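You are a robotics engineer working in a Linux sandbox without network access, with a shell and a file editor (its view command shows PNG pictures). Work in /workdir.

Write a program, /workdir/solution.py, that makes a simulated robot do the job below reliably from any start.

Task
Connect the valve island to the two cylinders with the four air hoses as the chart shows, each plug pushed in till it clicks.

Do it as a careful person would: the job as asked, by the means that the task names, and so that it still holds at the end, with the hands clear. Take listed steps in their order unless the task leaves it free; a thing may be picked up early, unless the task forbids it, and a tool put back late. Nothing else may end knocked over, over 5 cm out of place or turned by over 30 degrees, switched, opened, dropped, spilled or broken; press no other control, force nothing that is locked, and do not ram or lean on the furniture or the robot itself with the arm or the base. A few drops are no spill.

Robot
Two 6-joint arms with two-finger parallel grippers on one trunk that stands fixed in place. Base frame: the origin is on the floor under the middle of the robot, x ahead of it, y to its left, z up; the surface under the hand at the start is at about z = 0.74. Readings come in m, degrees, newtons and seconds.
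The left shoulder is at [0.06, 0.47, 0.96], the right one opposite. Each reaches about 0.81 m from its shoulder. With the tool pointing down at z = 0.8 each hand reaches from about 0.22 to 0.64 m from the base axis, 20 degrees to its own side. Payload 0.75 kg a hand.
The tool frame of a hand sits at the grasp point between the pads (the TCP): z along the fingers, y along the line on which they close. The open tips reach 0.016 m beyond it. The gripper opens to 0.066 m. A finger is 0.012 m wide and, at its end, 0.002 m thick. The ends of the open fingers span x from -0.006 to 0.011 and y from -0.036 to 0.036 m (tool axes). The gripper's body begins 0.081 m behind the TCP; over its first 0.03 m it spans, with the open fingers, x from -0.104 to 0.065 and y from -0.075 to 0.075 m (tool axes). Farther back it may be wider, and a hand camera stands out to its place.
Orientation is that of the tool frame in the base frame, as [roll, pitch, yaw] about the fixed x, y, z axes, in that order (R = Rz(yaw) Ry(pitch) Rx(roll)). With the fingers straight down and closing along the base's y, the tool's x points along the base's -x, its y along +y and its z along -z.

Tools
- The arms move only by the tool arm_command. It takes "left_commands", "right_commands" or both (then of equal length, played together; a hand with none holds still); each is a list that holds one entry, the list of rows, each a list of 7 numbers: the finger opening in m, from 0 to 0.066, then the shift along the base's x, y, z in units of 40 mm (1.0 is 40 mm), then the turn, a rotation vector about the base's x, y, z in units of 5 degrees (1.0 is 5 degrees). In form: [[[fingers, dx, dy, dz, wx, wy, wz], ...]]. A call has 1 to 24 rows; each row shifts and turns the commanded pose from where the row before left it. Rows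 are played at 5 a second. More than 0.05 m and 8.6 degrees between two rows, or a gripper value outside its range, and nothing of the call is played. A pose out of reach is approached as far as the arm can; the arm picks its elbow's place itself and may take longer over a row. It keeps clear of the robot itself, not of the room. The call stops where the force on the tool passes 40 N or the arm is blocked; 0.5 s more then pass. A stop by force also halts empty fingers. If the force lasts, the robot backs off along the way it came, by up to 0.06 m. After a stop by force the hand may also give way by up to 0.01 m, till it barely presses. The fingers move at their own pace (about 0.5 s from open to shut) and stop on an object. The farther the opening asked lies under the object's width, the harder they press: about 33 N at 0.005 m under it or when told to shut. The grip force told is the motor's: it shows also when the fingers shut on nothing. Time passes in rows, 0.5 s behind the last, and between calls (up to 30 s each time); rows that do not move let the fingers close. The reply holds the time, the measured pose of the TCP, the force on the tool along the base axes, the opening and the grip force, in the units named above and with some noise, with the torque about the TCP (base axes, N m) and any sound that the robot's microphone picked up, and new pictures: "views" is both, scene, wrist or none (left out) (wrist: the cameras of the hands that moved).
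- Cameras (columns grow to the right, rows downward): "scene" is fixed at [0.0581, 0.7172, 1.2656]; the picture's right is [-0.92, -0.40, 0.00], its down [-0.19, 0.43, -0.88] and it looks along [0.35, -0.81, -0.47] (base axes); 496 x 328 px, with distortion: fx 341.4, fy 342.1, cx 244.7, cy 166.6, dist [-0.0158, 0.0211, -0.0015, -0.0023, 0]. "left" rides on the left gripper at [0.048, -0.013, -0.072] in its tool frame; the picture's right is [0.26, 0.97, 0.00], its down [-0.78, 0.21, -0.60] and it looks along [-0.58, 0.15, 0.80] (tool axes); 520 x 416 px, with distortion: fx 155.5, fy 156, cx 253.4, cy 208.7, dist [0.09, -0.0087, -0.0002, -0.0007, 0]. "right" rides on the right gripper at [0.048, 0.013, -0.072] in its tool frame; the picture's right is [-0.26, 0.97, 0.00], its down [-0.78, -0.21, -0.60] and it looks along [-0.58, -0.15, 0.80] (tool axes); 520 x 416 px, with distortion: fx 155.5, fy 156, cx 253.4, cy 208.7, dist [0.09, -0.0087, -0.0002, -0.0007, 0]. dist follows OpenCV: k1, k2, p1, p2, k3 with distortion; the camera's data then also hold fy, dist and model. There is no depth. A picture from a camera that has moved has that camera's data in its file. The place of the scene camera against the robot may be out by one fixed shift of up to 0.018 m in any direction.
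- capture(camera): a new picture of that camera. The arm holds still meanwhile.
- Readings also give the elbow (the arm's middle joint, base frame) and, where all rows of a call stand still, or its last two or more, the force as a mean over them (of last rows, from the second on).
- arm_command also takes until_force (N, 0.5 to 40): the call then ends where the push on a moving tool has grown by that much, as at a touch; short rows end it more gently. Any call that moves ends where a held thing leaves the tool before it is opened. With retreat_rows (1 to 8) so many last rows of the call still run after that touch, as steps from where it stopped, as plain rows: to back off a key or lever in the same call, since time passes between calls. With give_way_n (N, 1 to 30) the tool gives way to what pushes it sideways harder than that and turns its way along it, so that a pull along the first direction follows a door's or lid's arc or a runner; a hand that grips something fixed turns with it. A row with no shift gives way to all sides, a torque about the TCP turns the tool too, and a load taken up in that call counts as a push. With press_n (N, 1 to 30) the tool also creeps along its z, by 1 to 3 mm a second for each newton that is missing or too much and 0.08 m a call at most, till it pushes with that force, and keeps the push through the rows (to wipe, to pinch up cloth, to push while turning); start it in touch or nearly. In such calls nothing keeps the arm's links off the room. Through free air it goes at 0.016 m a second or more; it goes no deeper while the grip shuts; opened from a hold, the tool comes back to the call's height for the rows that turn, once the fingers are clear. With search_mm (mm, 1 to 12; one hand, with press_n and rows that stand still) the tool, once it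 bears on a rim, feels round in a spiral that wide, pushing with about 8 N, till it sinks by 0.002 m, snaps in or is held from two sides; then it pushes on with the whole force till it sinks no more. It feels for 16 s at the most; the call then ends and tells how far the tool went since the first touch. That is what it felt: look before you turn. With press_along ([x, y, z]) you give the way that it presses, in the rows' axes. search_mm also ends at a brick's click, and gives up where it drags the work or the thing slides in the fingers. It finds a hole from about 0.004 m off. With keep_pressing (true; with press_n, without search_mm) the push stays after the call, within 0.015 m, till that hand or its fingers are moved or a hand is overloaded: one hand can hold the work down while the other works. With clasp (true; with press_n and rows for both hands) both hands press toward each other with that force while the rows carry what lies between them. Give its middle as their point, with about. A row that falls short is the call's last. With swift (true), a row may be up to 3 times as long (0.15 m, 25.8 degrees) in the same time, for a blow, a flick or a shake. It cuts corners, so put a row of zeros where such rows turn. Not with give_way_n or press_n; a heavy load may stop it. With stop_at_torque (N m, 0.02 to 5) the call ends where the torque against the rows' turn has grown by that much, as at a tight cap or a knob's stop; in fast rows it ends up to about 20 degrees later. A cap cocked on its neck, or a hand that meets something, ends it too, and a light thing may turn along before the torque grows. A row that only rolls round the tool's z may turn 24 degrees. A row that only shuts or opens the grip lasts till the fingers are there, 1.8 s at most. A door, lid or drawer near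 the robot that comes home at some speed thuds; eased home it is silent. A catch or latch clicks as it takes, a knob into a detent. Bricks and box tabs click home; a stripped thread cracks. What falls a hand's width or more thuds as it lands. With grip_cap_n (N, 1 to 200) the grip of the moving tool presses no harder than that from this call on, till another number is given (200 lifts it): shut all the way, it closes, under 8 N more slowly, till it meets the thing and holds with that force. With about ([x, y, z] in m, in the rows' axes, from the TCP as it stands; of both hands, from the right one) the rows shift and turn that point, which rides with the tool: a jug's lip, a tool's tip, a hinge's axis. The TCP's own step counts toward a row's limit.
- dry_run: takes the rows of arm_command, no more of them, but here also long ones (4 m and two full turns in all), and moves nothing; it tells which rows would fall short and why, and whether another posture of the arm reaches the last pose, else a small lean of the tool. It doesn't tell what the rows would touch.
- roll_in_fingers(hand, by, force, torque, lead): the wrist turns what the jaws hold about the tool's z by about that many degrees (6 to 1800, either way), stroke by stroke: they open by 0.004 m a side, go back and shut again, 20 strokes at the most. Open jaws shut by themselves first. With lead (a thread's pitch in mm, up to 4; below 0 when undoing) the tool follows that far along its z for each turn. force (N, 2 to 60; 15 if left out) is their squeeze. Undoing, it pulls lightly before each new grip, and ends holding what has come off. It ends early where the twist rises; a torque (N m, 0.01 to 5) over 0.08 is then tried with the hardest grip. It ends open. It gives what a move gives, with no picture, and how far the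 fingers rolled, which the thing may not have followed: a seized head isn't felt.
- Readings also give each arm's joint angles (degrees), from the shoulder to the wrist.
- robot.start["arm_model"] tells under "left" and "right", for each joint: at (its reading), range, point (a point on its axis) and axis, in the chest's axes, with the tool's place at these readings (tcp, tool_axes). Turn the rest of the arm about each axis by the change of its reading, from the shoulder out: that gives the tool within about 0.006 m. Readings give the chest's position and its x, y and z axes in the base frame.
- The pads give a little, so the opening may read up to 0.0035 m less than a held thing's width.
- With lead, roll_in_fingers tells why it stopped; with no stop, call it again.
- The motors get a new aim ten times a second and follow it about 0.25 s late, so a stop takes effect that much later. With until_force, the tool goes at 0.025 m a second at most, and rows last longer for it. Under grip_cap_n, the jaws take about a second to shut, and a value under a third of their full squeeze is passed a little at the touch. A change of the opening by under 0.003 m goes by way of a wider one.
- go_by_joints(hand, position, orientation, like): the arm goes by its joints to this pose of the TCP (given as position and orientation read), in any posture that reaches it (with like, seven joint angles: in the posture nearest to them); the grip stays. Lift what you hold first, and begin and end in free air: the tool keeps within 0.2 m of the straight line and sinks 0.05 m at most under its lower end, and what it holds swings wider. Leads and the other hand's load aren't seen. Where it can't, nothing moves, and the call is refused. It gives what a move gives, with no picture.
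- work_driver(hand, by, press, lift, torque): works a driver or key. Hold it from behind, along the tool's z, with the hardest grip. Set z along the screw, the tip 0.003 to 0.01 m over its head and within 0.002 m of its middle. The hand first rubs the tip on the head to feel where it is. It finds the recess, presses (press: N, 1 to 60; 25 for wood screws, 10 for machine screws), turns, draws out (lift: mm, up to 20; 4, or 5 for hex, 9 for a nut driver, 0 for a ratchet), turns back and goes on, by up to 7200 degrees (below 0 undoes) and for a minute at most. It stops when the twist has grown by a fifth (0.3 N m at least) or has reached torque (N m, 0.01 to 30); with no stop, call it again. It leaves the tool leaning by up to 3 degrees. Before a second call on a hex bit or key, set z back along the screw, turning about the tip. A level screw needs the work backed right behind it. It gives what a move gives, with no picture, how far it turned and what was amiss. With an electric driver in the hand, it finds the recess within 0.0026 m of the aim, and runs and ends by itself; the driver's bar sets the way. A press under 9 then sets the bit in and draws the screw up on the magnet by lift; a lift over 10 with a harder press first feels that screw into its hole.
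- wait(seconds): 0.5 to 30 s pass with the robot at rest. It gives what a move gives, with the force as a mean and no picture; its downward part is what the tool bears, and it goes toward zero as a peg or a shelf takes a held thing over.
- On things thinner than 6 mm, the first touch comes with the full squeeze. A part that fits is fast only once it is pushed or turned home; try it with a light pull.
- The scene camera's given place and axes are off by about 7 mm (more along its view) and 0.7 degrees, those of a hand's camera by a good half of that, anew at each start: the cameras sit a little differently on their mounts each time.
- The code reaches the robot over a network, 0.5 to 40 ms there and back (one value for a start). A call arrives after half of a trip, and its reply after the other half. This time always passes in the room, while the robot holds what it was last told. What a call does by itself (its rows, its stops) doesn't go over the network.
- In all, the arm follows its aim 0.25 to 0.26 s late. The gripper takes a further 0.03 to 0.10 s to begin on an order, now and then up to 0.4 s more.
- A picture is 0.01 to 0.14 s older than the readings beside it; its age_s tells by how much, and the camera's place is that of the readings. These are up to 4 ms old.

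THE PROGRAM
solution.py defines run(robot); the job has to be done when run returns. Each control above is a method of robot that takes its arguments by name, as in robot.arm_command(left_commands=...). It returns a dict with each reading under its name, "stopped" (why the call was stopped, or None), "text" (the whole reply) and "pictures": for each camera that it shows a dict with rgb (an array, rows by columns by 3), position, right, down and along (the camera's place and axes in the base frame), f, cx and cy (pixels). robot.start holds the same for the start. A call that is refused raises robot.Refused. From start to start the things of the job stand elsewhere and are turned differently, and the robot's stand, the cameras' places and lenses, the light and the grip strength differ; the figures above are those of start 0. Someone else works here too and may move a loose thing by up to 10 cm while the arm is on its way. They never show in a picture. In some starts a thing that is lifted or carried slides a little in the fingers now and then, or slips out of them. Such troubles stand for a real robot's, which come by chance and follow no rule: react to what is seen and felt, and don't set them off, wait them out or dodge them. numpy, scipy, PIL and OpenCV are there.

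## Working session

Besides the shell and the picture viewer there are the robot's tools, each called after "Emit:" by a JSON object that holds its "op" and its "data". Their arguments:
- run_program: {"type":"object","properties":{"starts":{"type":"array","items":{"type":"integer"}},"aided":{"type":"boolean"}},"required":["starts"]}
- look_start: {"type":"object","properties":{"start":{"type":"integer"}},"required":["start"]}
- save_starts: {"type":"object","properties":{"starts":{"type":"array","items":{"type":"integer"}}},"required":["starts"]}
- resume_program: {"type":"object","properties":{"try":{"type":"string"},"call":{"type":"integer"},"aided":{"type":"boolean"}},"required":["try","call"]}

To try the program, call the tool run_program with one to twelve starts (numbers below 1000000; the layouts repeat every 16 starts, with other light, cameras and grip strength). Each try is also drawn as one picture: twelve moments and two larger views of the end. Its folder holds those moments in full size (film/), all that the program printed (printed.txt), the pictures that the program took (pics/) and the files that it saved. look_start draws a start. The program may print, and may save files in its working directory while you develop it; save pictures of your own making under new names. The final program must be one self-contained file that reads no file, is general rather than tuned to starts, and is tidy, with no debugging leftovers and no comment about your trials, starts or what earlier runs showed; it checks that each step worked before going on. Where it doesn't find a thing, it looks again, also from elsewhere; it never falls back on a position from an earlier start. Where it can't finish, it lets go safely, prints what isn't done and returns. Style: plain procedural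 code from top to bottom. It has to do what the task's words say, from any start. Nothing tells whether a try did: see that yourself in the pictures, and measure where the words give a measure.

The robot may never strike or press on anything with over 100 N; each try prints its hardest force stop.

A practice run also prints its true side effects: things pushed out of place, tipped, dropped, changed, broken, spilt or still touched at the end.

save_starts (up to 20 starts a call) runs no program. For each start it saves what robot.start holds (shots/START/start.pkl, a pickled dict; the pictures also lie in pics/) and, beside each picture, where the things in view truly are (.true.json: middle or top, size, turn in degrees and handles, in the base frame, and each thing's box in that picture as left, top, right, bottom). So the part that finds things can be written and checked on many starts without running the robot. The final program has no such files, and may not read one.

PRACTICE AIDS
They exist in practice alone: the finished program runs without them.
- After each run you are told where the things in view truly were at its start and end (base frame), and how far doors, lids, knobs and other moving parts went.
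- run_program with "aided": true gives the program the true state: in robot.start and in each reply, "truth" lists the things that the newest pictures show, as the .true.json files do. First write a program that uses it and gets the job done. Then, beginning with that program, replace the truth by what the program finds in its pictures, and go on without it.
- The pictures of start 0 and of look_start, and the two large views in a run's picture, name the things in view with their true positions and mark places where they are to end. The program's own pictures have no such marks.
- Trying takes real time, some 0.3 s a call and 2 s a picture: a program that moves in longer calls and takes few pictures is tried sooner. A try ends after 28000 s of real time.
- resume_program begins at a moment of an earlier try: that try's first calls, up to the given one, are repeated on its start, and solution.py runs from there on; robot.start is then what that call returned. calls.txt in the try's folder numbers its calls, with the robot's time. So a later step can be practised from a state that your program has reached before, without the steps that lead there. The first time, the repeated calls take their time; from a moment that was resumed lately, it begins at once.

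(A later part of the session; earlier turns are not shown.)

```bash
cd /workdir; cat src/e_arm.py; cat dev/dbg.py
```

```text
# ---------------------------------------------------------------- moving the arms
# Goals are true poses of the tool in the rig's frame.  Each arm keeps what its camera last
# told about the error of its readings: a shift of the place and a lean of the axes.

JOINTS = [0, 1, 3, 4, 5, 6]
DEAD_BAND = np.array([0.08, 0.84, 0.33, 0.15, 0.12, 0.05]) * DEG    # friction, to either side
STIFFNESS = np.array([64, 156, 315, 37, 100, 8.0])                  # N m per radian
WIDE = 0.066


def new_cell(robot):
    cell = {"robot": robot, "reply": robot.start, "heading": np.eye(3), "filled": []}
    for hand in HANDS:
        cell[hand] = {"cell": cell, "hand": hand, "side": SIDE[hand], "model": robot.start["arm_model"][hand],
                      "aim": read_pose(robot.start, hand), "grip": WIDE, "sag": np.zeros(6),
                      "shift": -np.array([0.5, 0, TABLE]), "lean": np.eye(3), "eye": None, "plug": None}
    return cell


def forward(arm, joints):
    """The tool's pose in the base frame and its Jacobian."""
    model, reply = arm["model"], arm["cell"]["reply"]
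    axes, place = np.array(reply["chest axes"]).T, np.array(reply["chest position"])
    lines = []
    for angle, k in zip(joints, JOINTS):
        axis, point = unit(np.array(model["axis"][k])), np.array(model["point"][k])
        lines.append((axes @ axis, axes @ point + place))
        step = turn(axis * (angle - model["at"][k] * DEG))
        place, axes = place + axes @ (point - step @ point), axes @ step
    place = place + axes @ model["tcp"]
    axes = Rotation.from_matrix(axes @ np.array(model["tool_axes"]).T).as_matrix()
    directions, points = np.array(lines).transpose(1, 0, 2)
    return (place, axes), np.c_[np.cross(directions, place - points), directions].T


def inverse(arm, pose, joints):
    """Joint angles for a pose in the base frame, reached from the given ones."""
    for _ in range(40):
        (place, axes), jacobian = forward(arm, joints)
        error = np.r_[pose[0] - place, turn_between(axes, pose[1])]
        if np.abs(error).max() < 1e-6:
            break
        step = np.linalg.solve(jacobian.T @ jacobian + 1e-5 * np.eye(6), jacobian.T @ error)
        joints = joints + step * min(1, 0.25 / np.abs(step).max())
        joints[2] = max(joints[2], 5 * DEG)
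    return joints


def joints_now(arm):
    reply = arm["cell"]["reply"]
    return inverse(arm, read_pose(reply, arm["hand"]), np.array(reply[arm["hand"] + "_joint angles"])[JOINTS] * DEG)


def joints_for(arm, pose):
    reading = arm["cell"]["heading"].T @ (pose[0] - arm["shift"]), arm["lean"].T @ pose[1]
    return inverse(arm, reading, joints_now(arm))


def pose_now(arm):
    place, axes = read_pose(arm["cell"]["reply"], arm["hand"])
    return arm["cell"]["heading"] @ place + arm["shift"], arm["lean"] @ axes


def set_pose_now(arm, pose):
    place, axes = read_pose(arm["cell"]["reply"], arm["hand"])
    arm["shift"], arm["lean"] = pose[0] - arm["cell"]["heading"] @ place, pose[1] @ axes.T


def grip_width(arm):
    return arm["cell"]["reply"][arm["hand"] + "_grip_width"]


def holding(arm):
    return arm["grip"] == 0 and 0.012 < grip_width(arm) < 0.0185


def resting_aim(arm):
    """The aim at which the arm stays where it is without pushing."""
    return forward(arm, joints_now(arm) + arm["sag"])[0]


def play(legs, step=0.03, still=1, look=False, **options):
    """Takes each arm's aim in a straight line to a new one, with the fingers at arm["grip"]."""
    cell = legs[0][0]["cell"]
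    ways = [np.r_[aim[0] - arm["aim"][0], turn_between(arm["aim"][1], aim[1])] for arm, aim in legs]
    count = max(int(max(np.linalg.norm(w[:3]) / step, np.linalg.norm(w[3:]) / (7 * DEG))) + 1 for w in ways)
    rows = {}
    for (arm, aim), way in zip(legs, ways):
        row = (way / count / np.repeat([0.04, 5 * DEG], 3)).tolist()
        rows[arm["hand"] + "_commands"] = [[arm["grip"]] + row] * count + [[arm["grip"]] + [0.0] * 6] * still
        arm["aim"] = aim
    for first in range(0, count + still, 24):
        pictures = {"views": "wrist"} if look and first + 24 >= count + still else {}
        cell["reply"] = cell["robot"].arm_command(
            **{name: [part[first:first + 24]] for name, part in rows.items()}, **pictures, **options)
        record(cell)  #DBG
        if cell["reply"]["stopped"] or options:
            for arm, _ in legs:
                arm["aim"] = resting_aim(arm)
        if cell["reply"]["stopped"]:
            say("stopped:", cell["reply"]["stopped"])  #DBG
            return False
    return True


def move(legs, step=0.03, look=False, push=None):
    """Moves arms to poses, allowing for sag and friction; push is a force along the rig's x.

    Without a push the way has to be free, and the move teaches how the joints sag.
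    """
    plans = []
    for arm, pose in legs:
        now, goal = joints_now(arm), joints_for(arm, pose)
        aim = np.where(np.abs(goal - now) > 0.04 * DEG, goal + arm["sag"] + np.sign(goal - now) * DEAD_BAND,
                       inverse(arm, arm["aim"], now))
        if push:
            aim += push * arm["cell"]["heading"][0] @ forward(arm, goal)[1][:3] / STIFFNESS
        plans.append((arm, now, aim))
    done = play([(arm, forward(arm, aim)[0]) for arm, _, aim in plans], step, look=look)
    for arm, before, aim in plans:
        check(not arm["plug"] or holding(arm), "the plug slipped out of the fingers")
        if push is None:
            check(done, "the arm was stopped on its way")
            now = joints_now(arm)
            went, lag = now - before, aim - now
            rate = np.interp(np.abs(went), [0.11 * DEG, 0.12 * DEG, 1.5 * DEG], [0, 0.5, 1])
            arm["sag"] += rate * (lag - np.sign(went) * DEAD_BAND - arm["sag"])
            arm["sag"] = np.clip(np.clip(arm["sag"], lag - 1.2 * DEAD_BAND, lag + 1.2 * DEAD_BAND), -3 * DEG, 3 * DEG)


def settle(arm, pose, tolerance, step=0.02, tries=5):
    """Moves again and again till the readings are within the tolerance along each axis."""
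    for _ in range(tries):
        move([(arm, pose)], step)
        if (np.abs(pose_now(arm)[0] - pose[0]) < tolerance).all():
            break


def set_grip(arm, opening):
    """Eases any push and sets the fingers."""
    play([(arm, resting_aim(arm))], 0.004)
    arm["grip"] = opening
    play([(arm, arm["aim"])], still=4)


def picture(arm):
    """The arm's picture: the one that came with the last move, else a new one."""
    cell, hand = arm["cell"], arm["hand"]
    if hand not in (cell["reply"].get("pictures") or {}):
        cell["reply"] = dict(cell["reply"], pictures=cell["robot"].capture(camera=hand)["pictures"])
        record(cell, True)  #DBG
    return make_view(cell["reply"], hand)


def look(arm):
    view = dict(picture(arm), eye=arm["eye"])
    hide_fingers(view)
    return view


# ---- development only
import pickle, time, traceback
np.set_printoptions(precision=1, suppress=True, linewidth=220)
LOG, LINES, LIMIT = [], [], 520
def record(cell, shot=False):
    r = cell["reply"]
    if not shot and len(LOG) > LIMIT: raise KeyError("call limit")
    LOG.append(dict(r, shot=shot, tag="", aims={h: cell[h]["aim"] for h in HANDS}, sag={h: cell[h]["sag"].copy() for h in HANDS}, marks=[]))
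def say(*a):
    LINES.append("[%d] " % len(LOG) + " ".join("%.3g" % x if isinstance(x, float) else str(x) for x in a))
def mark(arm, tag, view, what):
    LOG[-1]["marks"].append(dict(what, tag=tag, hand=arm["hand"], eye=view["eye"], now=pose_now(arm), plug=arm["plug"]))
def true_tip(arm, port):
    r = arm["cell"]["reply"]
    if arm["hand"] not in (r.get("pictures") or {}) or "truth" not in r: return ""
    p = read_pose(r, arm["hand"])[0]
    ps = [t for t in r["truth"] if t["name"] == "hose plug"]
    if not ps: return ""
    t = min(ps, key=lambda t: np.linalg.norm(t["centre"] - p))
    y, e = np.radians(t["yaw"]), np.radians(t["tilt"] - 90)
    tip = np.array(t["centre"]) + 0.024 * np.array([-np.sin(y) * np.cos(e), np.cos(y) * np.cos(e), np.sin(e)])
    return "TRUE %s yaw %d pitch %d" % ((tip - [0, PORT_Y[port], 0.788]) / MM, t["yaw"] + 90, t["tilt"] - 90)
def held_text(arm):
    p = arm["plug"]; m, f = p["pose"]
    return "%s tilt %.1f yaw %.1f roll %.0f boot %.2f metal %.2f tip %.2f w %.1f" % (m / MM, np.degrees(np.arcsin(f[2, 0])), np.degrees(np.arcsin(f[1, 0])), np.degrees(np.arctan2(-f[1, 2], f[1, 1])), p["boot"], p["metal"], p["tip"], grip_width(arm) / MM)
def ends_text(ends):
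    return ["%s(%d %d %.1f y%d q%.1f m%.1f)" % (e["colour"][0], *(e["at"] / MM), e["yaw"] / DEG, e["quality"], e["metal"]) for e in ends]
def force_text(arm):
    return "F" + str(np.array(arm["cell"]["reply"][arm["hand"] + "_contact_force"]).round().astype(int))
_run = run
def run(robot):
    t = time.time()
    try:
        _run(robot)
    except Exception:
        LINES.append(traceback.format_exc()); print(LINES[-1][-600:])
    finally:
        open("trace.txt", "w").write("\n".join(LINES) + "\n")
        pickle.dump([dict(robot.start, tag="start", marks=[])] + LOG, open("log.pkl", "wb"))
        print("calls", len(LOG), "real %d s" % (time.time() - t))
```

```bash
cd /workdir; cat src/f_job.py
```

```text
# ---------------------------------------------------------------- finding the rig and the hoses

SURVEY_HEIGHT = 0.21
CARRY_HEIGHT = 0.075
TILT = 15 * DEG
SURVEY_SPOTS = [(-0.06, 0.28), (-0.17, 0.27), (-0.09, 0.15), (-0.17, 0.15), (-0.11, 0.42)]


def find_rig(cell):
    """Sets each arm's frame to the rig's, and finds where the cameras sit on the hands."""
    arms = [cell[hand] for hand in HANDS]
    views = {arm["hand"]: [picture(arm)] for arm in arms}
    marks, found = rig_marks(PORT_Y), {}
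    for x, y, tilt in ((-0.17, 0.17, 30), (-0.20, 0.13, 25), (-0.15, 0.22, 30), (-0.22, 0.20, 35)):
        move([(arm, (np.array([x, arm["side"] * y, 0.19]), attitude(0, tilt * DEG))) for arm in arms], look=True)
        for arm in arms:
            views[arm["hand"]].append(picture(arm))
            arm["eye"] = locate_camera(views[arm["hand"]])
            pose, support = search_rig(look(arm), marks, pose_now(arm), 0.16)
            rings = np.nansum(support[marks[:, 9] == RING]) / 16
            say(arm["hand"], "eye", arm["eye"] / MM, "rig", pose[0] / MM, edge_share(support), rings)  #DBG
            if edge_share(support) > 0.9 and rings > 1.0:
                found[arm["hand"]] = pose, read_pose(cell["reply"], arm["hand"])
        if len(found) == 2:
            seen, read = (found["left"][k][0] - found["right"][k][0] for k in (0, 1))
            if abs(np.linalg.norm(seen) - np.linalg.norm(read)) < 0.025:
                cell["heading"] = turn(wrap(np.arctan2(seen[1], seen[0]) - np.arctan2(read[1], read[0])) * Z)
                for arm in arms:
                    pose, reading = found[arm["hand"]]
                    arm["table fit"] = pose[0] - cell["heading"] @ reading[0], pose[1] @ reading[1].T
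                return
    check(False, "the valve island was not found")


def apart(one, other):
    return np.linalg.norm((one["at"] - other["at"])[:2])


def coloured_ground(view, pose):
    """Points of the table, in the rig's frame, that a hose covers in this picture."""
    rows, columns = np.nonzero((view["blue"] > 0.14) | (view["yellow"] > 0.14))
    if not len(rows):
        return np.zeros((0, 3))
    lines = sight_lines(view, np.c_[columns, rows]) @ pose[1].T
    lines = lines[lines[:, 2] < -0.45]
    eye = pose[0] + pose[1] @ view["eye"]
    points = eye + lines * (0.004 - eye[2]) / lines[:, 2:]
    return points[points[:, 0] < PLATE_FRONT]


def room(end, ends, hoses):
    """The free width beside a plug's axis where the fingers go, to its left and to its right."""
    body = lattice(np.arange(-0.012, 0.011, 0.004), [-HEX_CORNER, 0, HEX_CORNER], [0])
    points = np.vstack([hoses] + [e["at"] + body @ turn(e["yaw"] * Z).T for e in ends if e is not end])
    along, across, _ = ((points - end["at"]) @ turn(end["yaw"] * Z)).T
    across = across[np.abs(along) < 0.007]
    return np.array([min([0.03, *(k * across)[k * across > 0.0085]]) for k in (1, -1)])


def loose_ends(arm, colour, span):
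    """The plugs of this colour that lie on the table in the arm's picture."""
    view = look(arm)
    ends = [end for each in COLOUR_KIND for end in find_ends(view, *pose_now(arm), each, span)]
    mark(arm, "ends", view, {"marks": np.vstack([np.zeros((0, 10))] + [e["marks"] for e in ends]), "support": np.concatenate([[]] + [e["support"] for e in ends])})  #DBG
    say("     ", arm["hand"], "sees", *ends_text(ends))  #DBG
    ends = [e for e in ends if e["quality"] > 1.8 and e["metal"] > 0.2 and e["at"][0] < -0.008]
    hoses = coloured_ground(view, pose_now(arm))
    for end in ends:
        end["room"] = room(end, ends, hoses)
    return [e for e in ends if e["colour"] == colour]


def over_table(arm, x, y):
    """A pose for looking down, with the picture square to the rig."""
    return np.array([x, y, SURVEY_HEIGHT]), attitude(-arm["side"] * 15 * DEG)


def survey(arms, colour):
    """Looks over each arm's half of the table till it has seen the plugs that have to lie there."""
    for arm in arms:
        arm["shift"], arm["lean"] = arm["table fit"]
        arm.update(grip=WIDE, ends=[])
    for x, y in SURVEY_SPOTS:
        arms = [arm for arm in arms if len(arm["ends"]) < open_ports(arm, colour)]
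        if not arms:
            break
        move([(arm, over_table(arm, x, arm["side"] * y)) for arm in arms], look=True)
        for arm in arms:
            arm["ends"] += [e for e in loose_ends(arm, colour, 0.3) if e["at"][1] * arm["side"] > -0.04
                            and all(apart(e, known) > 0.016 for known in arm["ends"])]


def arm_for(cell, port):
    return cell["left" if PORT_Y[port] > 0 else "right"]


def open_ports(arm, colour):
    """How many plugs of this colour are still to go in on this arm's side."""
    cell = arm["cell"]
    return sum(arm_for(cell, port) is arm and port not in cell["filled"]
               for each, *ports in CHART if each == colour for port in ports)


# ---------------------------------------------------------------- picking a plug up

def grasp_pose(arm, end, opening, offset=0.0):
    """The pose with the finger ends on the table beside the hexagon, leaning clear of the rig."""
    lean = np.clip(23 * DEG - np.arctan((-end["at"][0] - 0.022) / 0.08), 0, 30 * DEG)
    for yaw in end["yaw"] - arm["side"] * np.arange(0, 60, 3) * DEG:
        axes = attitude(yaw, TILT + lean * max(np.cos(yaw), 0), -lean * np.sin(yaw))
        corners = lattice([-0.005, 0.005], [-opening / 2 - 0.001, opening / 2 + 0.001], [0]) @ axes.T
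        depth = (HEX_FLAT + corners[:, 2].min()) / -axes[2, 2]
        place = end["at"] + turn(end["yaw"] * Z) @ [-0.001, offset, 0] + axes @ [-FINGER_X, 0, depth - FINGER_END]
        if abs(joints_for(arm, (place, axes))[5]) < 167 * DEG:
            break
    return place, axes


def raised(pose, height):
    return pose[0] + height * Z, pose[1]


def sight_end(arm, end, span, within):
    """The same plug in a new picture."""
    ends = [e for e in loose_ends(arm, end["colour"], span) if apart(e, end) < within]
    check(ends, "a plug was no longer where it had been seen")
    return min(ends, key=lambda e: apart(e, end))


def take(arm, end, within):
    """Picks a plug up by its hexagon, with the camera over the hose; it may have moved by within."""
    arm["grip"] = 0.045
    for _ in range(3):
        expected = end
        move([(arm, raised(grasp_pose(arm, end, 0.03), 0.09))], look=True)
        end = sight_end(arm, end, 0.18, within)
        if apart(end, expected) < 0.02:
            break
    inner = np.clip(end["room"] - 0.003, 0.011, 0.015)
    arm["grip"], offset = float(inner.sum()), (inner[0] - inner[1]) / 2
    say(arm["hand"], "take", end["colour"], end["at"] / MM, end["yaw"] / DEG, "room", end["room"] / MM)  #DBG
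    settle(arm, raised(grasp_pose(arm, end, arm["grip"], offset), 0.026), 0.002)
    end = sight_end(arm, end, 0.07, 0.012)
    pose = grasp_pose(arm, end, arm["grip"], offset)
    settle(arm, raised(pose, 0.018), np.array([0.001, 0.001, 0.003]), tries=3)
    say("  above", (pose_now(arm)[0] - pose[0]) / MM, force_text(arm))  #DBG
    move([(arm, raised(pose, -0.002))], 0.005, push=0)
    say("  down", (pose_now(arm)[0] - pose[0]) / MM, force_text(arm))  #DBG
    set_grip(arm, 0.0)
    say("  shut", (pose_now(arm)[0] - pose[0]) / MM, force_text(arm), grip_width(arm))  #DBG
    check(holding(arm), "the fingers missed the plug")
    place, axes = pose_now(arm)
    middle = axes.T @ (end["at"] - place) * [1, 0, 1]
    heading = unit(axes.T @ turn(end["yaw"] * Z)[:, 0] * [1, 0, 1])
    arm["plug"] = {"colour": end["colour"], "pose": (middle, np.c_[heading, Y, np.cross(heading, Y)])}
    say("  grasped", middle / MM)  #DBG
    move([(arm, raised(pose, 0.025))], 0.012)
    place, axes = raised(pose, CARRY_HEIGHT)
    move([(arm, (np.array([min(place[0], -0.07), place[1], place[2]]), axes))], 0.02)


def find_mate(holder, seeker, colour):
    """The other end of the held hose, with room for the fingers.

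    Where two plugs of its colour lie about, or the plug is hemmed in, the holder draws
    the hose outward step by step; the plug that follows twice, alone, is the right one.
    """
    count, known = open_ports(seeker, colour), seeker["ends"]
    spot = np.mean([e["at"] for e in known], axis=0) if known else np.array([-0.12, seeker["side"] * 0.2, 0])
    move([(seeker, over_table(seeker, spot[0] + 0.025, seeker["side"] * max(abs(spot[1]), 0.15)))], look=True)
    place, axes = pose_now(holder)
    ends, mate, proofs = loose_ends(seeker, colour, 0.3), None, 0
    for pull in np.arange(0.025, 0.21, 0.025):
        if count == 1 and len(ends) == 1:
            mate, proofs = ends[0], 2
        if proofs >= 2 and (mate["room"].min() > 0.015 and all(e is mate or apart(e, mate) > 0.035 for e in ends)
                            or mate["at"][1] * seeker["side"] < 0.08):
            break
        move([(holder, (place + holder["side"] * pull * Y, axes))], 0.015)
        before, ends = ends, loose_ends(seeker, colour, 0.3)
        ways = [min([0.1] + [apart(e, old) for old in before]) for e in ends]
        moved = [e for e, way in zip(ends, ways) if 0.012 < way < 0.04]
        if len(moved) == 1 and sum(way < 0.007 for way in ways) >= count - 1:
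            proofs = proofs + 1 if mate and apart(moved[0], mate) < 0.04 else 1
            mate = moved[0]
        else:
            mate, proofs = None, 0
        say("  pull", pull, np.array(ways) / MM, proofs)  #DBG
    check(proofs >= 2, "the hose's other end was not found")
    return mate


# ---------------------------------------------------------------- plugging in

def tip_now(arm):
    (place, axes), (middle, frame) = pose_now(arm), arm["plug"]["pose"]
    return place + axes @ (middle + TIP * frame[:, 0])


def plug_pose(arm, tip):
    """The tool's pose that puts the held plug's tip at this point, square to the rig."""
    middle, frame = arm["plug"]["pose"]
    axes = attitude(0, TILT, arm["roll"])
    for _ in range(2):
        axes = turn(np.cross(axes @ frame[:, 0], X)) @ axes
    return tip - axes @ (middle + TIP * frame[:, 0]), axes


def before_port(port, distance, height=PORT_Z):
    return np.array([-distance, PORT_Y[port], height])


def choose_roll(arm, port):
    """Leans the hand toward its own shoulder where the port lies far across."""
    for roll in np.arange(0, 36, 5) * DEG:
        arm["roll"] = -arm["side"] * roll
        if joints_for(arm, plug_pose(arm, before_port(port, -0.013)))[2] > 50 * DEG:
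            break


def measure_plug(arm):
    """Finds how the plug sits in the fingers, and checks that it can be pushed home like that."""
    view, colour, (middle, frame) = picture(arm), arm["plug"]["colour"], arm["plug"]["pose"]
    view["eye"] = arm["eye"]
    heading = unit(frame[:, 0] * [1, 0, 1])
    level = np.c_[heading, Y, np.cross(heading, Y)]
    spread = [0.004, 0.0003, 0.0012, 0.1, 0.12, 0.015]
    fits = []
    for along, pitch, roll in lattice([0, -0.003, 0.003, -0.006, 0.006], np.array([0, -8, 8, -16, 16]) * DEG, [0, 30 * DEG]):
        prior = middle * [1, 0, 1] + along * heading, level @ turn(pitch * Y) @ turn(roll * X)
        fits.append(fit_plug(view, colour, prior, prior, spread, (4, 3, 2, 1.5, 1.5)))
    arm["plug"] = plug = max(fits, key=lambda f: f["boot"] + f["metal"])
    mark(arm, "held", view, plug)  #DBG
    say(arm["hand"], "held", held_text(arm))  #DBG
    middle, frame = plug["pose"]
    check(plug["boot"] > 0.45 and plug["metal"] > 0.35 and 0 < np.arcsin(frame[2, 0]) < 27 * DEG
          and -0.007 < middle[0] < 0.0065 and middle[2] < 0.014, "the plug sat badly in the fingers")


def sight_rig(arm, port, slack, sway):
    """The arm's pose from its picture of the rig, and how much of the port's ring shows (0 to 1).

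    Slack and sway tell how far off the place and the axes may have been.
    """
    view, prior, (middle, frame) = look(arm), pose_now(arm), arm["plug"]["pose"]
    hide(view, np.array([middle + (x * X + radius * HEXAGON) @ frame.T for x, radius in
                         ((-TIP, HEX_FLAT), (HEX_FRONT, HEX_CORNER), (HEX_FRONT, 0.003), (TIP, 0.002))]))
    marks = rig_marks([name for name in PORT_Y if name not in arm["cell"]["filled"]] + [port] * 2)
    fits = [refine_in_rig(view, marks, prior, prior, [slack / 2] * 3 + [sway] * 3, (5, 3, 2, 1.5))]
    if slack > 0.01:
        fits.append(search_rig(view, marks, prior, slack))
    pose, support = max(fits, key=lambda f: np.nansum(f[1]))
    ring = np.nansum(support[-16:]) / 16
    say("  rig", (pose[0] - prior[0]) / MM, turn_between(prior[1], pose[1]) / DEG, "edge", edge_share(support), "ring", ring, "all", [int(np.nansum(f[1])) for f in fits])  #DBG
    mark(arm, "rig", view, {"marks": seen_from(marks, *pose), "support": support, "fit": pose, "port": port, "filled": list(arm["cell"]["filled"])})  #DBG
    return pose, ring if edge_share(support) > 0.5 else 0


def line_up(arm, port, line):
    """Brings the plug's tip in front of a point of the port's face, looking again as it comes closer."""
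    for aside in (0, 0.01, -0.01):
        move([(arm, plug_pose(arm, before_port(port, 0.035, 0.095) + aside * Y))], 0.02, look=True)
        set_pose_now(arm, sight_rig(arm, port, 0.02, 0.04)[0])
        for distance, tolerance in ((0.020, 0.002), (0.008, 0.001)):
            settle(arm, plug_pose(arm, line - distance * X), np.array([0.002, tolerance, tolerance]))
            pose, ring = sight_rig(arm, port, 3 * tolerance, 0.008)
            if ring < 0.3:
                break
            set_pose_now(arm, pose)
        else:
            say("  seen", (tip_now(arm) - line) / MM, true_tip(arm, port))  #DBG
            settle(arm, plug_pose(arm, line - 0.004 * X), np.array([0.0015, 0.0005, 0.0005]))
            say("  ready", (tip_now(arm) - line) / MM)  #DBG
            return
    check(False, "the port " + port + " was not made out")


def push_home(arm, port, line):
    """Feeds the nipple into the bore, then pushes harder and harder till the plug snaps in."""
    move([(arm, plug_pose(arm, line + 0.0015 * X))], 0.003, push=1)
    say("   touch", (tip_now(arm) - line) / MM)  #DBG
    for force in (5, 8, 11, 14, 16, 20, 24):
        if force < 15:
            depth = (tip_now(arm) - line)[0]
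            move([(arm, plug_pose(arm, line + (depth + 0.002) * X))], 0.003, push=force)
        else:
            play([(arm, arm["aim"])], still=8, press_n=force, press_along=arm["cell"]["heading"][0].tolist())
        snap = "snap" in arm["cell"]["reply"]["text"]
        depth = (tip_now(arm) - line)[0]
        say("   push", force, (tip_now(arm) - line) / MM, force_text(arm), grip_width(arm), snap)  #DBG
        if snap:
            return True
        if force == 8:  #DBG
            mark(arm, "contact", look(arm), {"port": port})  #DBG
            say("   ", true_tip(arm, port))  #DBG
        if force == 8 and depth < 0.003:
            return False
    return False


def plug_in(arm, port):
    """Puts the held plug into its port, trying a little to each side where it meets the rim."""
    for dy, dz in ((0, 0), (0, 1.3), (0, -1.3), (1.3, 0), (-1.3, 0)):
        move([(arm, plug_pose(arm, before_port(port, 0.09, 0.055)))], 0.02, look=True)
        measure_plug(arm)
        line = before_port(port, 0) + np.array([0, dy, dz]) * MM
        say(" try", port, dy, dz, "roll", arm["roll"] / DEG)  #DBG
        line_up(arm, port, line)
        if push_home(arm, port, line):
            arm["cell"]["filled"].append(port)
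            say("RESULT", port)  #DBG
            return
        play([(arm, resting_aim(arm))], 0.004)
        move([(arm, plug_pose(arm, line - 0.015 * X))], 0.005, push=0)
    check(False, "the plug did not go into " + port)


def let_go(arm):
    """Opens a little and draws the fingers off upward and back."""
    arm["plug"] = None
    set_grip(arm, max(0.026, min(arm["grip"], grip_width(arm))))
    place, axes = pose_now(arm)
    if place[2] < 0.1:
        move([(arm, (place - 0.03 * axes[:, 2], axes))], 0.01, push=0)
        move([(arm, (np.array([min(place[0], -0.08), place[1], 0.14]), axes))], push=0)


def put_down(arm):
    """Lays the held plug on the table on the arm's own side, pointing outward."""
    place, axes = pose_now(arm)
    place = np.array([min(place[0], -0.10), place[1], place[2]])
    move([(arm, (place, axes))], 0.01, push=0)
    heading = axes @ arm["plug"]["pose"][1][:, 0]
    yaw = arm["side"] * max(arm["side"] * np.arctan2(heading[1], heading[0]), 45 * DEG)
    spot = np.array([place[0], arm["side"] * max(arm["side"] * place[1], 0.13), HEX_FLAT])
    pose = grasp_pose(arm, {"at": spot, "yaw": yaw}, 0.016)
    move([(arm, raised(pose, 0.04))], 0.02)
    move([(arm, raised(pose, 0.004))], 0.008, push=0)


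# ---------------------------------------------------------------- the job

def stand_clear(cell):
    """Lays down whatever is held and lifts both hands away from the work."""
    for arm in (cell[hand] for hand in HANDS):
        for step in ((put_down, let_go) if arm["plug"] and holding(arm) else (let_go,)):
            try:
                step(arm)
            except (RuntimeError, cell["robot"].Refused) as trouble:
                print("While letting go:", trouble)


def connect(cell, colour, ports):
    """Picks up the ends of one hose that are still loose and plugs them in, the valve's end first."""
    arms = [arm_for(cell, port) for port in ports]
    survey(arms, colour)
    fewest = min(open_ports(arm, colour) for arm in arms)
    choices = [(min(e["room"].min(), 0.018) + 0.2 * min(-e["at"][0], 0.05) - 0.01 * abs(e["at"][1]), arm, e)
               for arm in arms if open_ports(arm, colour) == fewest for e in arm["ends"]]
    check(choices, "no " + colour + " plug was found")
    _, first, end = max(choices, key=lambda c: c[0])
    take(first, end, 0.13)
    for arm in arms:
        if arm is not first:
            take(arm, find_mate(first, arm, colour), 0.02 if open_ports(arm, colour) > 1 else 0.13)
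    for arm, port in zip(arms, ports):
        choose_roll(arm, port)
    move([(arm, plug_pose(arm, before_port(port, 0.10, CARRY_HEIGHT))) for arm, port in zip(arms, ports)], 0.02)
    for arm, port in zip(arms, ports):
        plug_in(arm, port)
        let_go(arm)
        move([(arm, over_table(arm, -0.10, arm["side"] * 0.28))])


def next_hose(cell):
    """The colour and the open ports of the hose to work on.

    A hose that is in at one end waits for its twin, after which its loose end is unmistakable.
    """
    left = [(colour, [port for port in ports if port not in cell["filled"]]) for colour, *ports in CHART]
    for colour, ports in left:
        if len(ports) == 2 or ports and not any(c == colour and len(p) == 2 for c, p in left):
            return colour, ports
    return None


def run(robot):
    cell = new_cell(robot)
    for _ in range(14):
        try:
            if "table fit" not in cell["left"]:
                find_rig(cell)
            while next_hose(cell):
                connect(cell, *next_hose(cell))
            break
        except (RuntimeError, robot.Refused) as trouble:
            say("FAILED", trouble)  #DBG
            print("Setback:", trouble)
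            stand_clear(cell)
    missing = [port for port in PORT_Y if port not in cell["filled"]]
    print("Not connected: " + ", ".join(missing) if missing else "All eight plugs have clicked in.")
```

```bash
cd /workdir; cat src/b_pic.py src/c_see.py src/d_plug.py
```

```text
# ---------------------------------------------------------------- pictures

def make_view(reply, hand):
    """A hand's picture with its grey and colour maps and the poses that belong to it."""
    picture = reply["pictures"][hand]
    tcp, tool = read_pose(reply, hand)
    u, _, vt = np.linalg.svd(np.array([picture[k] for k in ("right", "down", "along")]).T)
    rgb = np.asarray(picture["rgb"], np.float32)
    mat = rgb[:150].reshape(-1, 3)
    mat = mat[(mat.min(1) > 0.7 * mat.max(1)) & (mat.min(1) > 40) & (mat.max(1) < 250)]
    if len(mat) > 500:
        cast = np.median(mat / mat.mean(1, keepdims=True), axis=0)
        rgb = rgb / cast.astype(np.float32)
    red, green, blue = cv2.split(rgb)
    total = cv2.GaussianBlur(red + green + blue, (0, 0), 1.0) + 30
    return {"hand": hand, "lens": picture, "tcp": tcp, "tool": tool,
            "opening": reply[hand + "_grip_width"],
            "eye": tool.T @ (np.array(picture["position"]) - tcp), "axes": tool.T @ u @ vt,
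            "clear": np.pad(np.ones(np.subtract(red.shape, 8), np.uint8), 4),
            "grey": (red + green + blue) / 3, "hue": (blue - red) / 2,
            "blue": (blue - red) / total, "yellow": (0.5 * (red + green) - blue) / total}


def project(view, points):
    """Pixels of points given in the tool's frame."""
    lens = view["lens"]
    local = (points - view["eye"]) @ view["axes"]
    depth = np.maximum(local[..., 2], 1e-3)
    x, y = np.clip(local[..., 0] / depth, -2, 2), np.clip(local[..., 1] / depth, -2, 2)
    k1, k2, p1, p2, k3 = lens["dist"]
    r2 = x * x + y * y
    gain = 1 + r2 * (k1 + r2 * (k2 + r2 * k3))
    u = x * gain + 2 * p1 * x * y + p2 * (r2 + 2 * x * x)
    v = y * gain + p1 * (r2 + 2 * y * y) + 2 * p2 * x * y
    return np.stack([lens["f"] * u + lens["cx"], lens["fy"] * v + lens["cy"]], -1)


def sight_lines(view, pixels):
    """Directions of pixels in the tool's frame."""
    lens = view["lens"]
    matrix = np.array([[lens["f"], 0, lens["cx"]], [0, lens["fy"], lens["cy"]], [0, 0, 1.0]])
    flat = cv2.undistortPointsIter(np.asarray(pixels, float).reshape(-1, 1, 2), matrix,
                                   np.array(lens["dist"], float), None, None, (3, 40, 1e-8))
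    flat = flat.reshape(-1, 2)
    return unit(np.c_[flat, np.ones(len(flat))]) @ view["axes"].T


def sample(image, pixels):
    return map_coordinates(image, [pixels[..., 1], pixels[..., 0]], order=1, mode="nearest")


def in_sight(view, pixels):
    """Whether these pixels lie in the picture, with nothing known to be in front of them."""
    rows, columns = view["clear"].shape
    u, v = np.moveaxis(np.clip(np.rint(pixels), 0, [columns - 1, rows - 1]).astype(int), -1, 0)
    return view["clear"][v, u] > 0


# ---------------------------------------------------------------- fitting outlines

def segment(start, end, count, outward, kind):
    """Marks along an edge, as rows of point, tangent, outward direction and kind."""
    start, end = np.array(start, float), np.array(end, float)
    points = start + (np.arange(count)[:, None] + 0.5) / count * (end - start)
    return np.c_[points, np.tile(np.r_[unit(end - start), outward, kind], (count, 1))]


# Kinds of mark: darker inside, any step in grey, the end of a colour, a blue line.
DARK, STEP, BLUE, YELLOW, RING = range(5)


def responses(view, marks, reach):
    """How well the picture shows each mark at half-pixel offsets along its normal."""
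    points, kinds = marks[:, :3], marks[:, 9]
    pixels = project(view, points)
    tangent = unit(project(view, points + 1e-4 * marks[:, 3:6]) - pixels)
    normal = tangent[:, ::-1] * [1, -1]
    outward = project(view, points + 1e-4 * marks[:, 6:9]) - pixels
    normal *= np.where((normal * outward).sum(1) < 0, -1, 1)[:, None]
    offsets = np.arange(-reach - 2, reach + 2.01, 0.5)
    grid = (pixels[:, None, None] + offsets[:, None, None] * normal[:, None, None]
            + np.array([-1.0, 0, 1])[:, None] * tangent[:, None, None])
    score = np.zeros((len(marks), len(offsets) - 8))
    for kind in np.unique(kinds):
        mine = kinds == kind
        grey = sample(view["grey"], grid[mine]).mean(2)
        scale = 0.15 * grey.mean(1, keepdims=True) + 6
        step = (grey[:, 6:-2] - grey[:, 2:-6]) / scale
        if kind in (DARK, STEP):
            score[mine] = step if kind == DARK else np.abs(step)
            continue
        colour = sample(view["yellow" if kind == YELLOW else "blue"], grid[mine]).mean(2)
        if kind == RING:
            score[mine] = (colour[:, 4:-4] - 0.5 * (colour[:, :-8] + colour[:, 8:])) / 0.04
        else:
            hue = sample(view["hue"], grid[mine]).mean(2)
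            score[mine] = (np.clip((colour[:, :-8] - colour[:, 8:]) / 0.10, 0, 1)
                           * 1.5 * np.hypot(step, (hue[:, 6:-2] - hue[:, 2:-6]) / scale))
    return pixels, normal, offsets[4:-4], score


def match(view, marks, reach):
    """The nearest clear edge of each mark: its pixel, its normal and how far to trust it."""
    pixels, normal, offsets, score = responses(view, marks, reach)
    inner = score[:, 1:-1]
    peaks = np.where((inner >= score[:, :-2]) & (inner >= score[:, 2:]), inner, 0)
    best = np.argmax(np.sqrt(np.maximum(peaks, 0)) / (1 + (offsets[1:-1] / reach) ** 2), axis=1)
    rows = np.arange(len(marks))
    low, top, high = (score[rows, best + k] for k in range(3))
    shift = offsets[best + 1] + 0.25 * np.clip((high - low) / np.maximum(2 * top - low - high, 1e-6), -1, 1)
    trust = np.clip((peaks[rows, best] - 0.25) / 0.75, 0, 1) * in_sight(view, pixels)
    return pixels + shift[:, None] * normal, normal, trust


def fit_outline(view, outline, values, prior, spread, reaches):
    """Moves the values till outline(values), marks in the tool's frame, lies on the picture.

    Returns the values and, for each mark, how well the picture bears it out (0 to 1,
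    or nan where it cannot be seen).
    """
    values = np.array(values, float)
    for reach in reaches:
        marks = outline(values)
        found, normal, trust = match(view, marks, reach)
        seen = in_sight(view, project(view, marks[:, :3]))

        def misses(trial):
            return ((project(view, outline(trial)[:, :3]) - found) * normal).sum(1)

        miss = misses(values)
        slopes = np.array([(misses(values + 1e-3 * d) - miss) / 1e-3 for d in np.diag(spread)]).T
        step = np.zeros(len(values))
        for scale in (0.5 * reach, 0.3 * reach, 0.2 * reach + 0.2, 0.2 * reach + 0.2):
            weight = trust / (1 + ((miss + slopes @ step) / scale) ** 2) ** 2 / (2 * scale ** 2)
            step = -np.linalg.solve(slopes.T @ (weight[:, None] * slopes) + np.eye(len(values)),
                                    slopes.T @ (weight * miss) + (values - prior) / spread)
        values += step * spread
    support = trust * np.exp(-0.5 * (misses(values) / 0.8) ** 2)
    return values, np.where(seen, support, np.nan)


def contrast(view, marks, moved, gap):
    """Mean contrast across the marks for each set of their moved points."""
    _, normal, _, _ = responses(view, marks, 1)
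    pixels = project(view, moved)
    inside = sample(view["grey"], pixels - gap * normal)
    outside = sample(view["grey"], pixels + gap * normal)
    return (np.clip((outside - inside) / (outside + inside + 10), -0.3, 0.3)
            * in_sight(view, pixels)).mean(-1)


def lattice(*axes):
    return np.stack(np.meshgrid(*axes, indexing="ij"), -1).reshape(-1, len(axes))


# ---------------------------------------------------------------- the fingers

FINGER_X = 0.0025       # middle of a finger along the tool's x
FINGER_END = 0.016      # its end along the tool's z
# Sections of a finger: height above its end, front, rear, inner and outer face.
FINGER_SECTIONS = MM * np.array([(0, -5, 5, 0, 1), (39, -12.3, 12.3, 0, 18), (56, -23, 18, 5.5, 21),
                                 (67.5, -28.5, 28, 7, 22.5), (95, -22, 12.5, 10, 25.5)])


def finger_marks(opening):
    marks, run = [], 0.028
    for side in (1, -1):
        front = np.array([FINGER_X - 0.005, side * opening / 2, FINGER_END])
        rear = front + 0.010 * X
        outer = rear + side * 0.0008 * Y
        marks += [segment(front, rear, 8, Z, DARK)[1:-1],
                  segment(front, front + run * np.array([-0.204, 0, -1]), 16, -X, DARK)[1:],
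                  segment(outer, outer + run * np.array([0.204, side * 0.424, -1]), 16,
                          X + 0.3 * side * Y, DARK)[1:]]
    return np.vstack(marks)


def locate_camera(views):
    """Where the camera truly sits on its hand, from the open fingers in several pictures."""
    view = dict(views[0], grey=np.mean([v["grey"] for v in views], axis=0))
    marks = finger_marks(view["opening"])
    shifts = lattice(*[np.arange(-20, 21, 2) * MM] * 3)
    shift = shifts[contrast(view, marks, marks[:, :3] - shifts[:, None], 2).argmax()]
    shift, _ = fit_outline(view, lambda s: placed(marks, -s, np.eye(3)), shift, np.zeros(3),
                           np.full(3, 6 * MM), (4, 2, 1.5))
    return view["eye"] + shift


def hide(view, sections):
    """Strikes a solid off the picture; it is given as a chain of convex sections in the tool's frame."""
    pixels = (project(view, sections) * 16).astype(np.int32)
    for pair in zip(pixels, pixels[1:]):
        cv2.fillConvexPoly(view["clear"], cv2.convexHull(np.vstack(pair)), 0, cv2.LINE_8, 4)


def hide_fingers(view):
    steps = np.arange(0, len(FINGER_SECTIONS) - 0.99, 0.5)
    sections = np.array([np.interp(steps, np.arange(len(column)), column) for column in FINGER_SECTIONS.T]).T
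    for side in (1, -1):
        hide(view, np.array([lattice(FINGER_X + np.linspace(front, rear, 3),
                                     side * (view["opening"] / 2 + np.linspace(inner, outer, 3)),
                                     [FINGER_END - up]) for up, front, rear, inner, outer in sections]))
    view["clear"] = cv2.erode(view["clear"], np.ones((3, 3), np.uint8))


# ---------------------------------------------------------------- the rig

PLATE_FRONT, PLATE_BACK, PLATE_END, PLATE_TOP = -0.004, 0.108, 0.469, 0.010
BLOCK_TOP = 0.080
RING_X, RING_RADIUS = -0.0015, 0.00725


def port_centre(name):
    return np.array([RING_X, PORT_Y[name], PORT_Z])


def ring_marks(name, count):
    angle = np.arange(count) * 2 * np.pi / count
    outward = np.c_[np.zeros(count), np.cos(angle), np.sin(angle)]
    return np.c_[port_centre(name) + RING_RADIUS * outward, np.cross(X, outward), outward,
                 np.full(count, RING)]


def block_marks():
    marks = []
    blocks = [(0.0, 0.095)] + [(y, 0.0198) for y in PORT_Y.values() if abs(y) > 0.1]
    for y, half in blocks:
        count = int(half / 0.005)
        marks += [segment((0, y - half, PLATE_TOP), (0, y + half, PLATE_TOP), count, Z, DARK),
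                  segment((0, y - half, BLOCK_TOP), (0, y + half, BLOCK_TOP), count, Z, STEP)]
        marks += [segment((0, y + k * half, PLATE_TOP), (0, y + k * half, BLOCK_TOP), 6, k * Y, STEP)
                  for k in (1, -1)]
    for k in (1, -1):
        corner = (PLATE_BACK, k * PLATE_END, PLATE_TOP)
        marks += [segment((PLATE_FRONT, k * PLATE_END, PLATE_TOP), corner, 8, k * Y, DARK),
                  segment((PLATE_BACK, k * 0.41, PLATE_TOP), corner, 4, X + Z, DARK)]
    return np.vstack(marks)


EDGE_MARKS = segment((PLATE_FRONT, -PLATE_END, 0), (PLATE_FRONT, PLATE_END, 0), 120, -X - Z, DARK)


def rig_marks(ports):
    return np.vstack([EDGE_MARKS, block_marks()] + [ring_marks(name, 16) for name in ports])


def edge_share(support):
    """How much of the plate's front edge, as far as it is in sight, was found."""
    edge = support[:len(EDGE_MARKS)]
    return np.nansum(edge) / max(np.isfinite(edge).sum(), 10)


def seen_from(marks, place, axes):
    """Marks of the rig's frame in the frame of a tool that stands at place with these axes."""
    return np.c_[(marks[:, :3] - place) @ axes, marks[:, 3:6] @ axes, marks[:, 6:9] @ axes, marks[:, 9]]


def refine_in_rig(view, marks, start, prior, spread, reaches):
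    """The tool's place and axes in the rig's frame, and the support of each mark."""
    values = np.r_[start[0], turn_between(prior[1], start[1])]
    values, support = fit_outline(
        view, lambda v: seen_from(marks, v[:3], turn(v[3:]) @ prior[1]), values,
        np.r_[prior[0], 0, 0, 0], np.array(spread), reaches)
    return (values[:3], turn(values[3:]) @ prior[1]), support


def search_rig(view, marks, prior, slack):
    """Finds the plate's front edge, then the rings above it; slack is how far off the prior may be."""
    place, axes = prior
    trials = lattice(np.arange(-1, 1.001, 0.02) * (0.7 * slack + 0.15 * np.hypot(place[0], place[2])),
                     np.arange(-15, 15.1, 1.0) * DEG)
    turns = Rotation.from_rotvec(trials[:, 1:] * Z).as_matrix() @ axes
    moved = (EDGE_MARKS[::2, :3] - place - trials[:, :1, None] * X) @ turns
    _, normal, _, _ = responses(view, seen_from(EDGE_MARKS[::2], place, axes), 1)
    pixels = project(view, moved)
    inside, outside = (sample(view["grey"], pixels + k * normal) for k in (-2, 2))
    far = np.minimum(outside, sample(view["grey"], pixels + 7 * normal))
    seen = in_sight(view, pixels)
    best = (np.clip((far - inside) / (far + inside + 10), -0.1, 0.45) * seen).sum(1).argmax()
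    start = (place + trials[best, 0] * X, turns[best])
    start, _ = refine_in_rig(view, EDGE_MARKS, start, start, [0.01, 1e-4, 1e-4, 1e-3, 1e-3, 0.05], (4, 2))

    # Each lean of the hand puts that edge elsewhere on the table; the rings tell which is right.
    eye = view["eye"]
    ends = unit(seen_from(segment((PLATE_FRONT, start[0][1] - 0.1, 0), (PLATE_FRONT, start[0][1] + 0.1, 0), 2, Z, DARK), *start)[:, :3] - eye)
    blue = cv2.GaussianBlur(view["blue"], (0, 0), 1.5)
    rings = np.array([ring_marks(name, 6)[:, :3] for name in PORT_Y])
    centres = rings.mean(1, keepdims=True)
    spots = np.concatenate([rings, centres + 2.2 * (rings - centres)], axis=1)
    slides = np.arange(-slack, slack, 0.002)
    found = []
    for lean in lattice(np.arange(-9, 9.1, 1.5) * DEG, np.arange(-9, 9.1, 1.5) * DEG, [0]):
        tool = turn(lean) @ start[1]
        lines, origin = ends @ tool.T, tool @ eye + place[2] * Z
        near, far = origin - lines * (origin[2] / lines[:, 2:])
        square = turn(np.arctan2(far[0] - near[0], far[1] - near[1]) * Z)
        at = np.array([PLATE_FRONT - (square @ near)[0], place[1], place[2]])
        moved = (spots - at - slides[:, None, None, None] * Y) @ (square @ tool)
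        pixels = project(view, moved)
        colour = sample(blue, pixels)
        score = np.clip(np.minimum(colour[..., :6].mean(-1), 2 * colour[..., :6].min(-1) - colour[..., 6:].min(-1))
                        - colour[..., 6:].mean(-1), 0, 0.05)
        score = (np.sqrt(score) * in_sight(view, pixels[..., 0, :])).sum(1)
        found.append((score.max(), at + slides[score.argmax()] * Y, square @ tool))
    found.sort(key=lambda f: -f[0])
    spread = [slack / 2 + 0.002] * 2 + [0.003] + [0.07] * 3
    fits = [refine_in_rig(view, marks, f[1:], prior, spread, (5, 3, 2, 1.5)) for f in found[:4]]
    return max(fits, key=lambda f: np.nansum(f[1]))



# ---------------------------------------------------------------- plugs
# A plug's own frame: the origin in its middle, x toward the nipple, a flat of the hexagon up.

TIP, HEX_FRONT, HEX_REAR, HEX_CORNER, HEX_FLAT = 0.024, 0.010, -0.012, 0.009, 0.0078
BOOT = [(-0.024, 0), (-0.024, 0.0045), (-0.020, 0.0066), (HEX_REAR, 0.0066), (HEX_REAR, 0)]
NIPPLE = [(HEX_FRONT, 0), (HEX_FRONT, 0.003), (0.0225, 0.003), (TIP, 0.002), (TIP, 0)]
HEXAGON = np.array([turn(k * 60 * DEG * X) @ Y for k in range(7)])
COLOUR_KIND = {"blue": BLUE, "yellow": YELLOW}


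def turned_outline(profile, eye, kind):
    """Silhouette marks of a convex turned shape; the profile lists (x, radius) back to front."""
    profile = np.array(profile)
    runs = np.diff(profile, axis=0)
    slopes = np.arctan2(-runs[:, 1], runs[:, 0])
    across = np.hypot(eye[1], eye[2])
    spots = []
    for corner, run, slope in zip(profile, runs, slopes):
        count = int(run[0] / 0.002)
        for x, radius in corner + (np.arange(count)[:, None] + 0.5) / max(count, 1) * run:
            height = (radius - np.tan(slope) * (eye[0] - x)) / across
            if abs(height) < 1:
                spots += [(x, radius, slope, k * np.arccos(height)) for k in (1, -1)]
    for (x, radius), low, high in zip(profile[1:-1], slopes[:-1], slopes[1:]):
        for angle in (np.arange(24) + 0.5) * np.pi / 12:
            slope = np.arctan((radius - across * np.cos(angle)) / (eye[0] - x))
            if low <= slope <= high:
                spots.append((x, radius, slope, angle))
    x, radius, slope, angle = np.array(spots).T[:, :, None]
    up = unit(eye * [0, 1, 1])
    radial = np.cos(angle) * up + np.sin(angle) * np.cross(X, up)
    points, outward = x * X + radius * radial, np.sin(slope) * X + np.cos(slope) * radial
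    return np.c_[points, unit(np.cross(outward, eye - points)), outward, np.full(len(points), kind)]


def off_axis(marks, eye, x):
    """How far from the plug's axis the sight line to each mark passes the plane at x."""
    share = (x - marks[:, :1]) / (eye[0] - marks[:, :1])
    crossing = marks[:, :3] + share * (eye - marks[:, :3])
    return np.where(share[:, 0] >= 0, np.hypot(crossing[:, 1], crossing[:, 2]), np.inf)


def plug_marks(colour, eye):
    """The edges of a plug that show from the eye, both in the plug's frame."""
    boot, nipple = turned_outline(BOOT, eye, COLOUR_KIND[colour]), turned_outline(NIPPLE, eye, STEP)
    beside_hose = np.abs(boot[:, :3] @ unit(np.cross(X, eye))) > 0.004
    before_hexagon = (eye[0] < HEX_REAR) | (off_axis(boot, eye, HEX_REAR) > HEX_CORNER)
    marks = [boot[(beside_hose | (boot[:, 0] == HEX_REAR)) & before_hexagon],
             nipple[off_axis(nipple, eye, HEX_FRONT) > HEX_CORNER]]
    corners = HEX_CORNER * HEXAGON
    normals = unit(corners[:-1] + corners[1:])
    facing = normals @ eye > HEX_FLAT + 0.12 * np.linalg.norm(eye)
    for i in range(6):
        if facing[i] or facing[i - 1]:
            marks.append(segment(corners[i] + HEX_REAR * X, corners[i] + HEX_FRONT * X, 8,
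                                 unit(corners[i]), STEP))
        if facing[i]:
            marks.append(segment(corners[i] + HEX_FRONT * X, corners[i + 1] + HEX_FRONT * X, 5,
                                 X + normals[i], STEP))
    return np.vstack(marks)


def placed(marks, place, axes):
    return np.c_[marks[:, :3] @ axes.T + place, marks[:, 3:6] @ axes.T, marks[:, 6:9] @ axes.T, marks[:, 9]]


def fit_plug(view, colour, start, prior, spread, reaches):
    """Fits a plug in the tool's frame; spread is along and about the prior's axes."""
    def pose(v):
        return prior[0] + prior[1] @ v[:3], prior[1] @ turn(v[3:])

    values = np.r_[(start[0] - prior[0]) @ prior[1], turn_between(np.eye(3), prior[1].T @ start[1])]
    for part in (reaches[:-2], reaches[-2:]):
        place, axes = pose(values)
        marks = plug_marks(colour, (view["eye"] - place) @ axes)
        values, support = fit_outline(view, lambda v: placed(marks, *pose(v)), values, np.zeros(6),
                                      np.array(spread), part)
    metal = marks[:, 9] == STEP
    support = np.nan_to_num(support)
    return {"colour": colour, "pose": pose(values), "boot": support[~metal].mean(), "metal": support[metal].mean(),
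            "tip": support[marks[:, 0] > 0.02].sum() / 8, "marks": placed(marks, *pose(values)), "support": support}


# Spots around the middle of a boot, in mm along and across: boot, hose, hexagon, bare mat.
END_SPOTS = np.array([(2, 0), (1, 4.5), (1, -4.5), (-2, 4.5), (-2, -4.5), (-4, 0), (-12, 0), (-20, 0),
                      (8, 0), (12, 0), (16, 0), (22, 0), (9, 5), (9, -5),
                      (0, 12), (0, -12), (-14, 8), (-14, -8)]) * MM


def find_ends(view, place, axes, colour, span):
    """Loose plugs in a picture taken with the tool at this place and these axes in the rig's frame."""
    cell = 1.5 * MM
    steps = np.arange(-span, span, cell)
    ground = (lattice(steps, steps, [HEX_FLAT]) + place * [1, 1, 0]).reshape(len(steps), -1, 3)
    local = (ground - place) @ axes
    pixels = project(view, local)
    seen = (in_sight(view, pixels) & (unit(local - view["eye"]) @ axes[2] < -0.45)).astype(np.float32)
    paint = np.clip((sample(view[colour], pixels) - 0.05) / 0.17, 0, 1) * seen
    spots = np.argwhere(cv2.blur(paint, (5, 5)) > 0.55)
    if not len(spots):
        return []
    yaws = np.arange(36) * 10 * DEG
    cos, sin = np.cos(yaws)[:, None], np.sin(yaws)[:, None]
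    along, across = END_SPOTS.T / cell
    where = spots[:, None, None, ::-1] + np.stack([sin * along + cos * across, cos * along - sin * across], -1)
    tint = sample(paint, where)
    score = (0.25 * (tint[..., :6].mean(-1) + tint[..., :6].min(-1))
             + 0.25 * (tint[..., 6:8].mean(-1) + tint[..., 6:8].max(-1))
             - tint[..., 8:14].mean(-1) - 0.5 * tint[..., 14:].mean(-1) - 3 * (1 - sample(seen, where).mean(-1)))
    ends = []
    while score.max() > 0.6:
        i, k = np.unravel_index(score.argmax(), score.shape)
        shape = score[i, k]
        score[np.linalg.norm(spots - spots[i], axis=1) * cell < 0.012] = 0
        fits = []
        for yaw in yaws[k] + np.array([0, -10, 10, -20, 20]) * DEG:
            lying = turn(yaw * Z)
            guess = ((ground[tuple(spots[i])] + 0.016 * lying[:, 0] - place) @ axes, axes.T @ lying)
            spread = [0.005, 0.005, 0.004 if place[2] < 0.06 else 0.001, 0.02, 0.02, 0.2]
            fits.append(fit_plug(view, colour, guess, guess, spread, (4, 3, 2, 1.5)))
        end = max(fits, key=lambda f: f["boot"] + f["metal"])
        heading = axes @ end["pose"][1][:, 0]
        end.update(at=place + axes @ end["pose"][0], yaw=np.arctan2(heading[1], heading[0]),
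                   quality=shape + end["boot"] + end["metal"])
        ends.append(end)
    return ends
```

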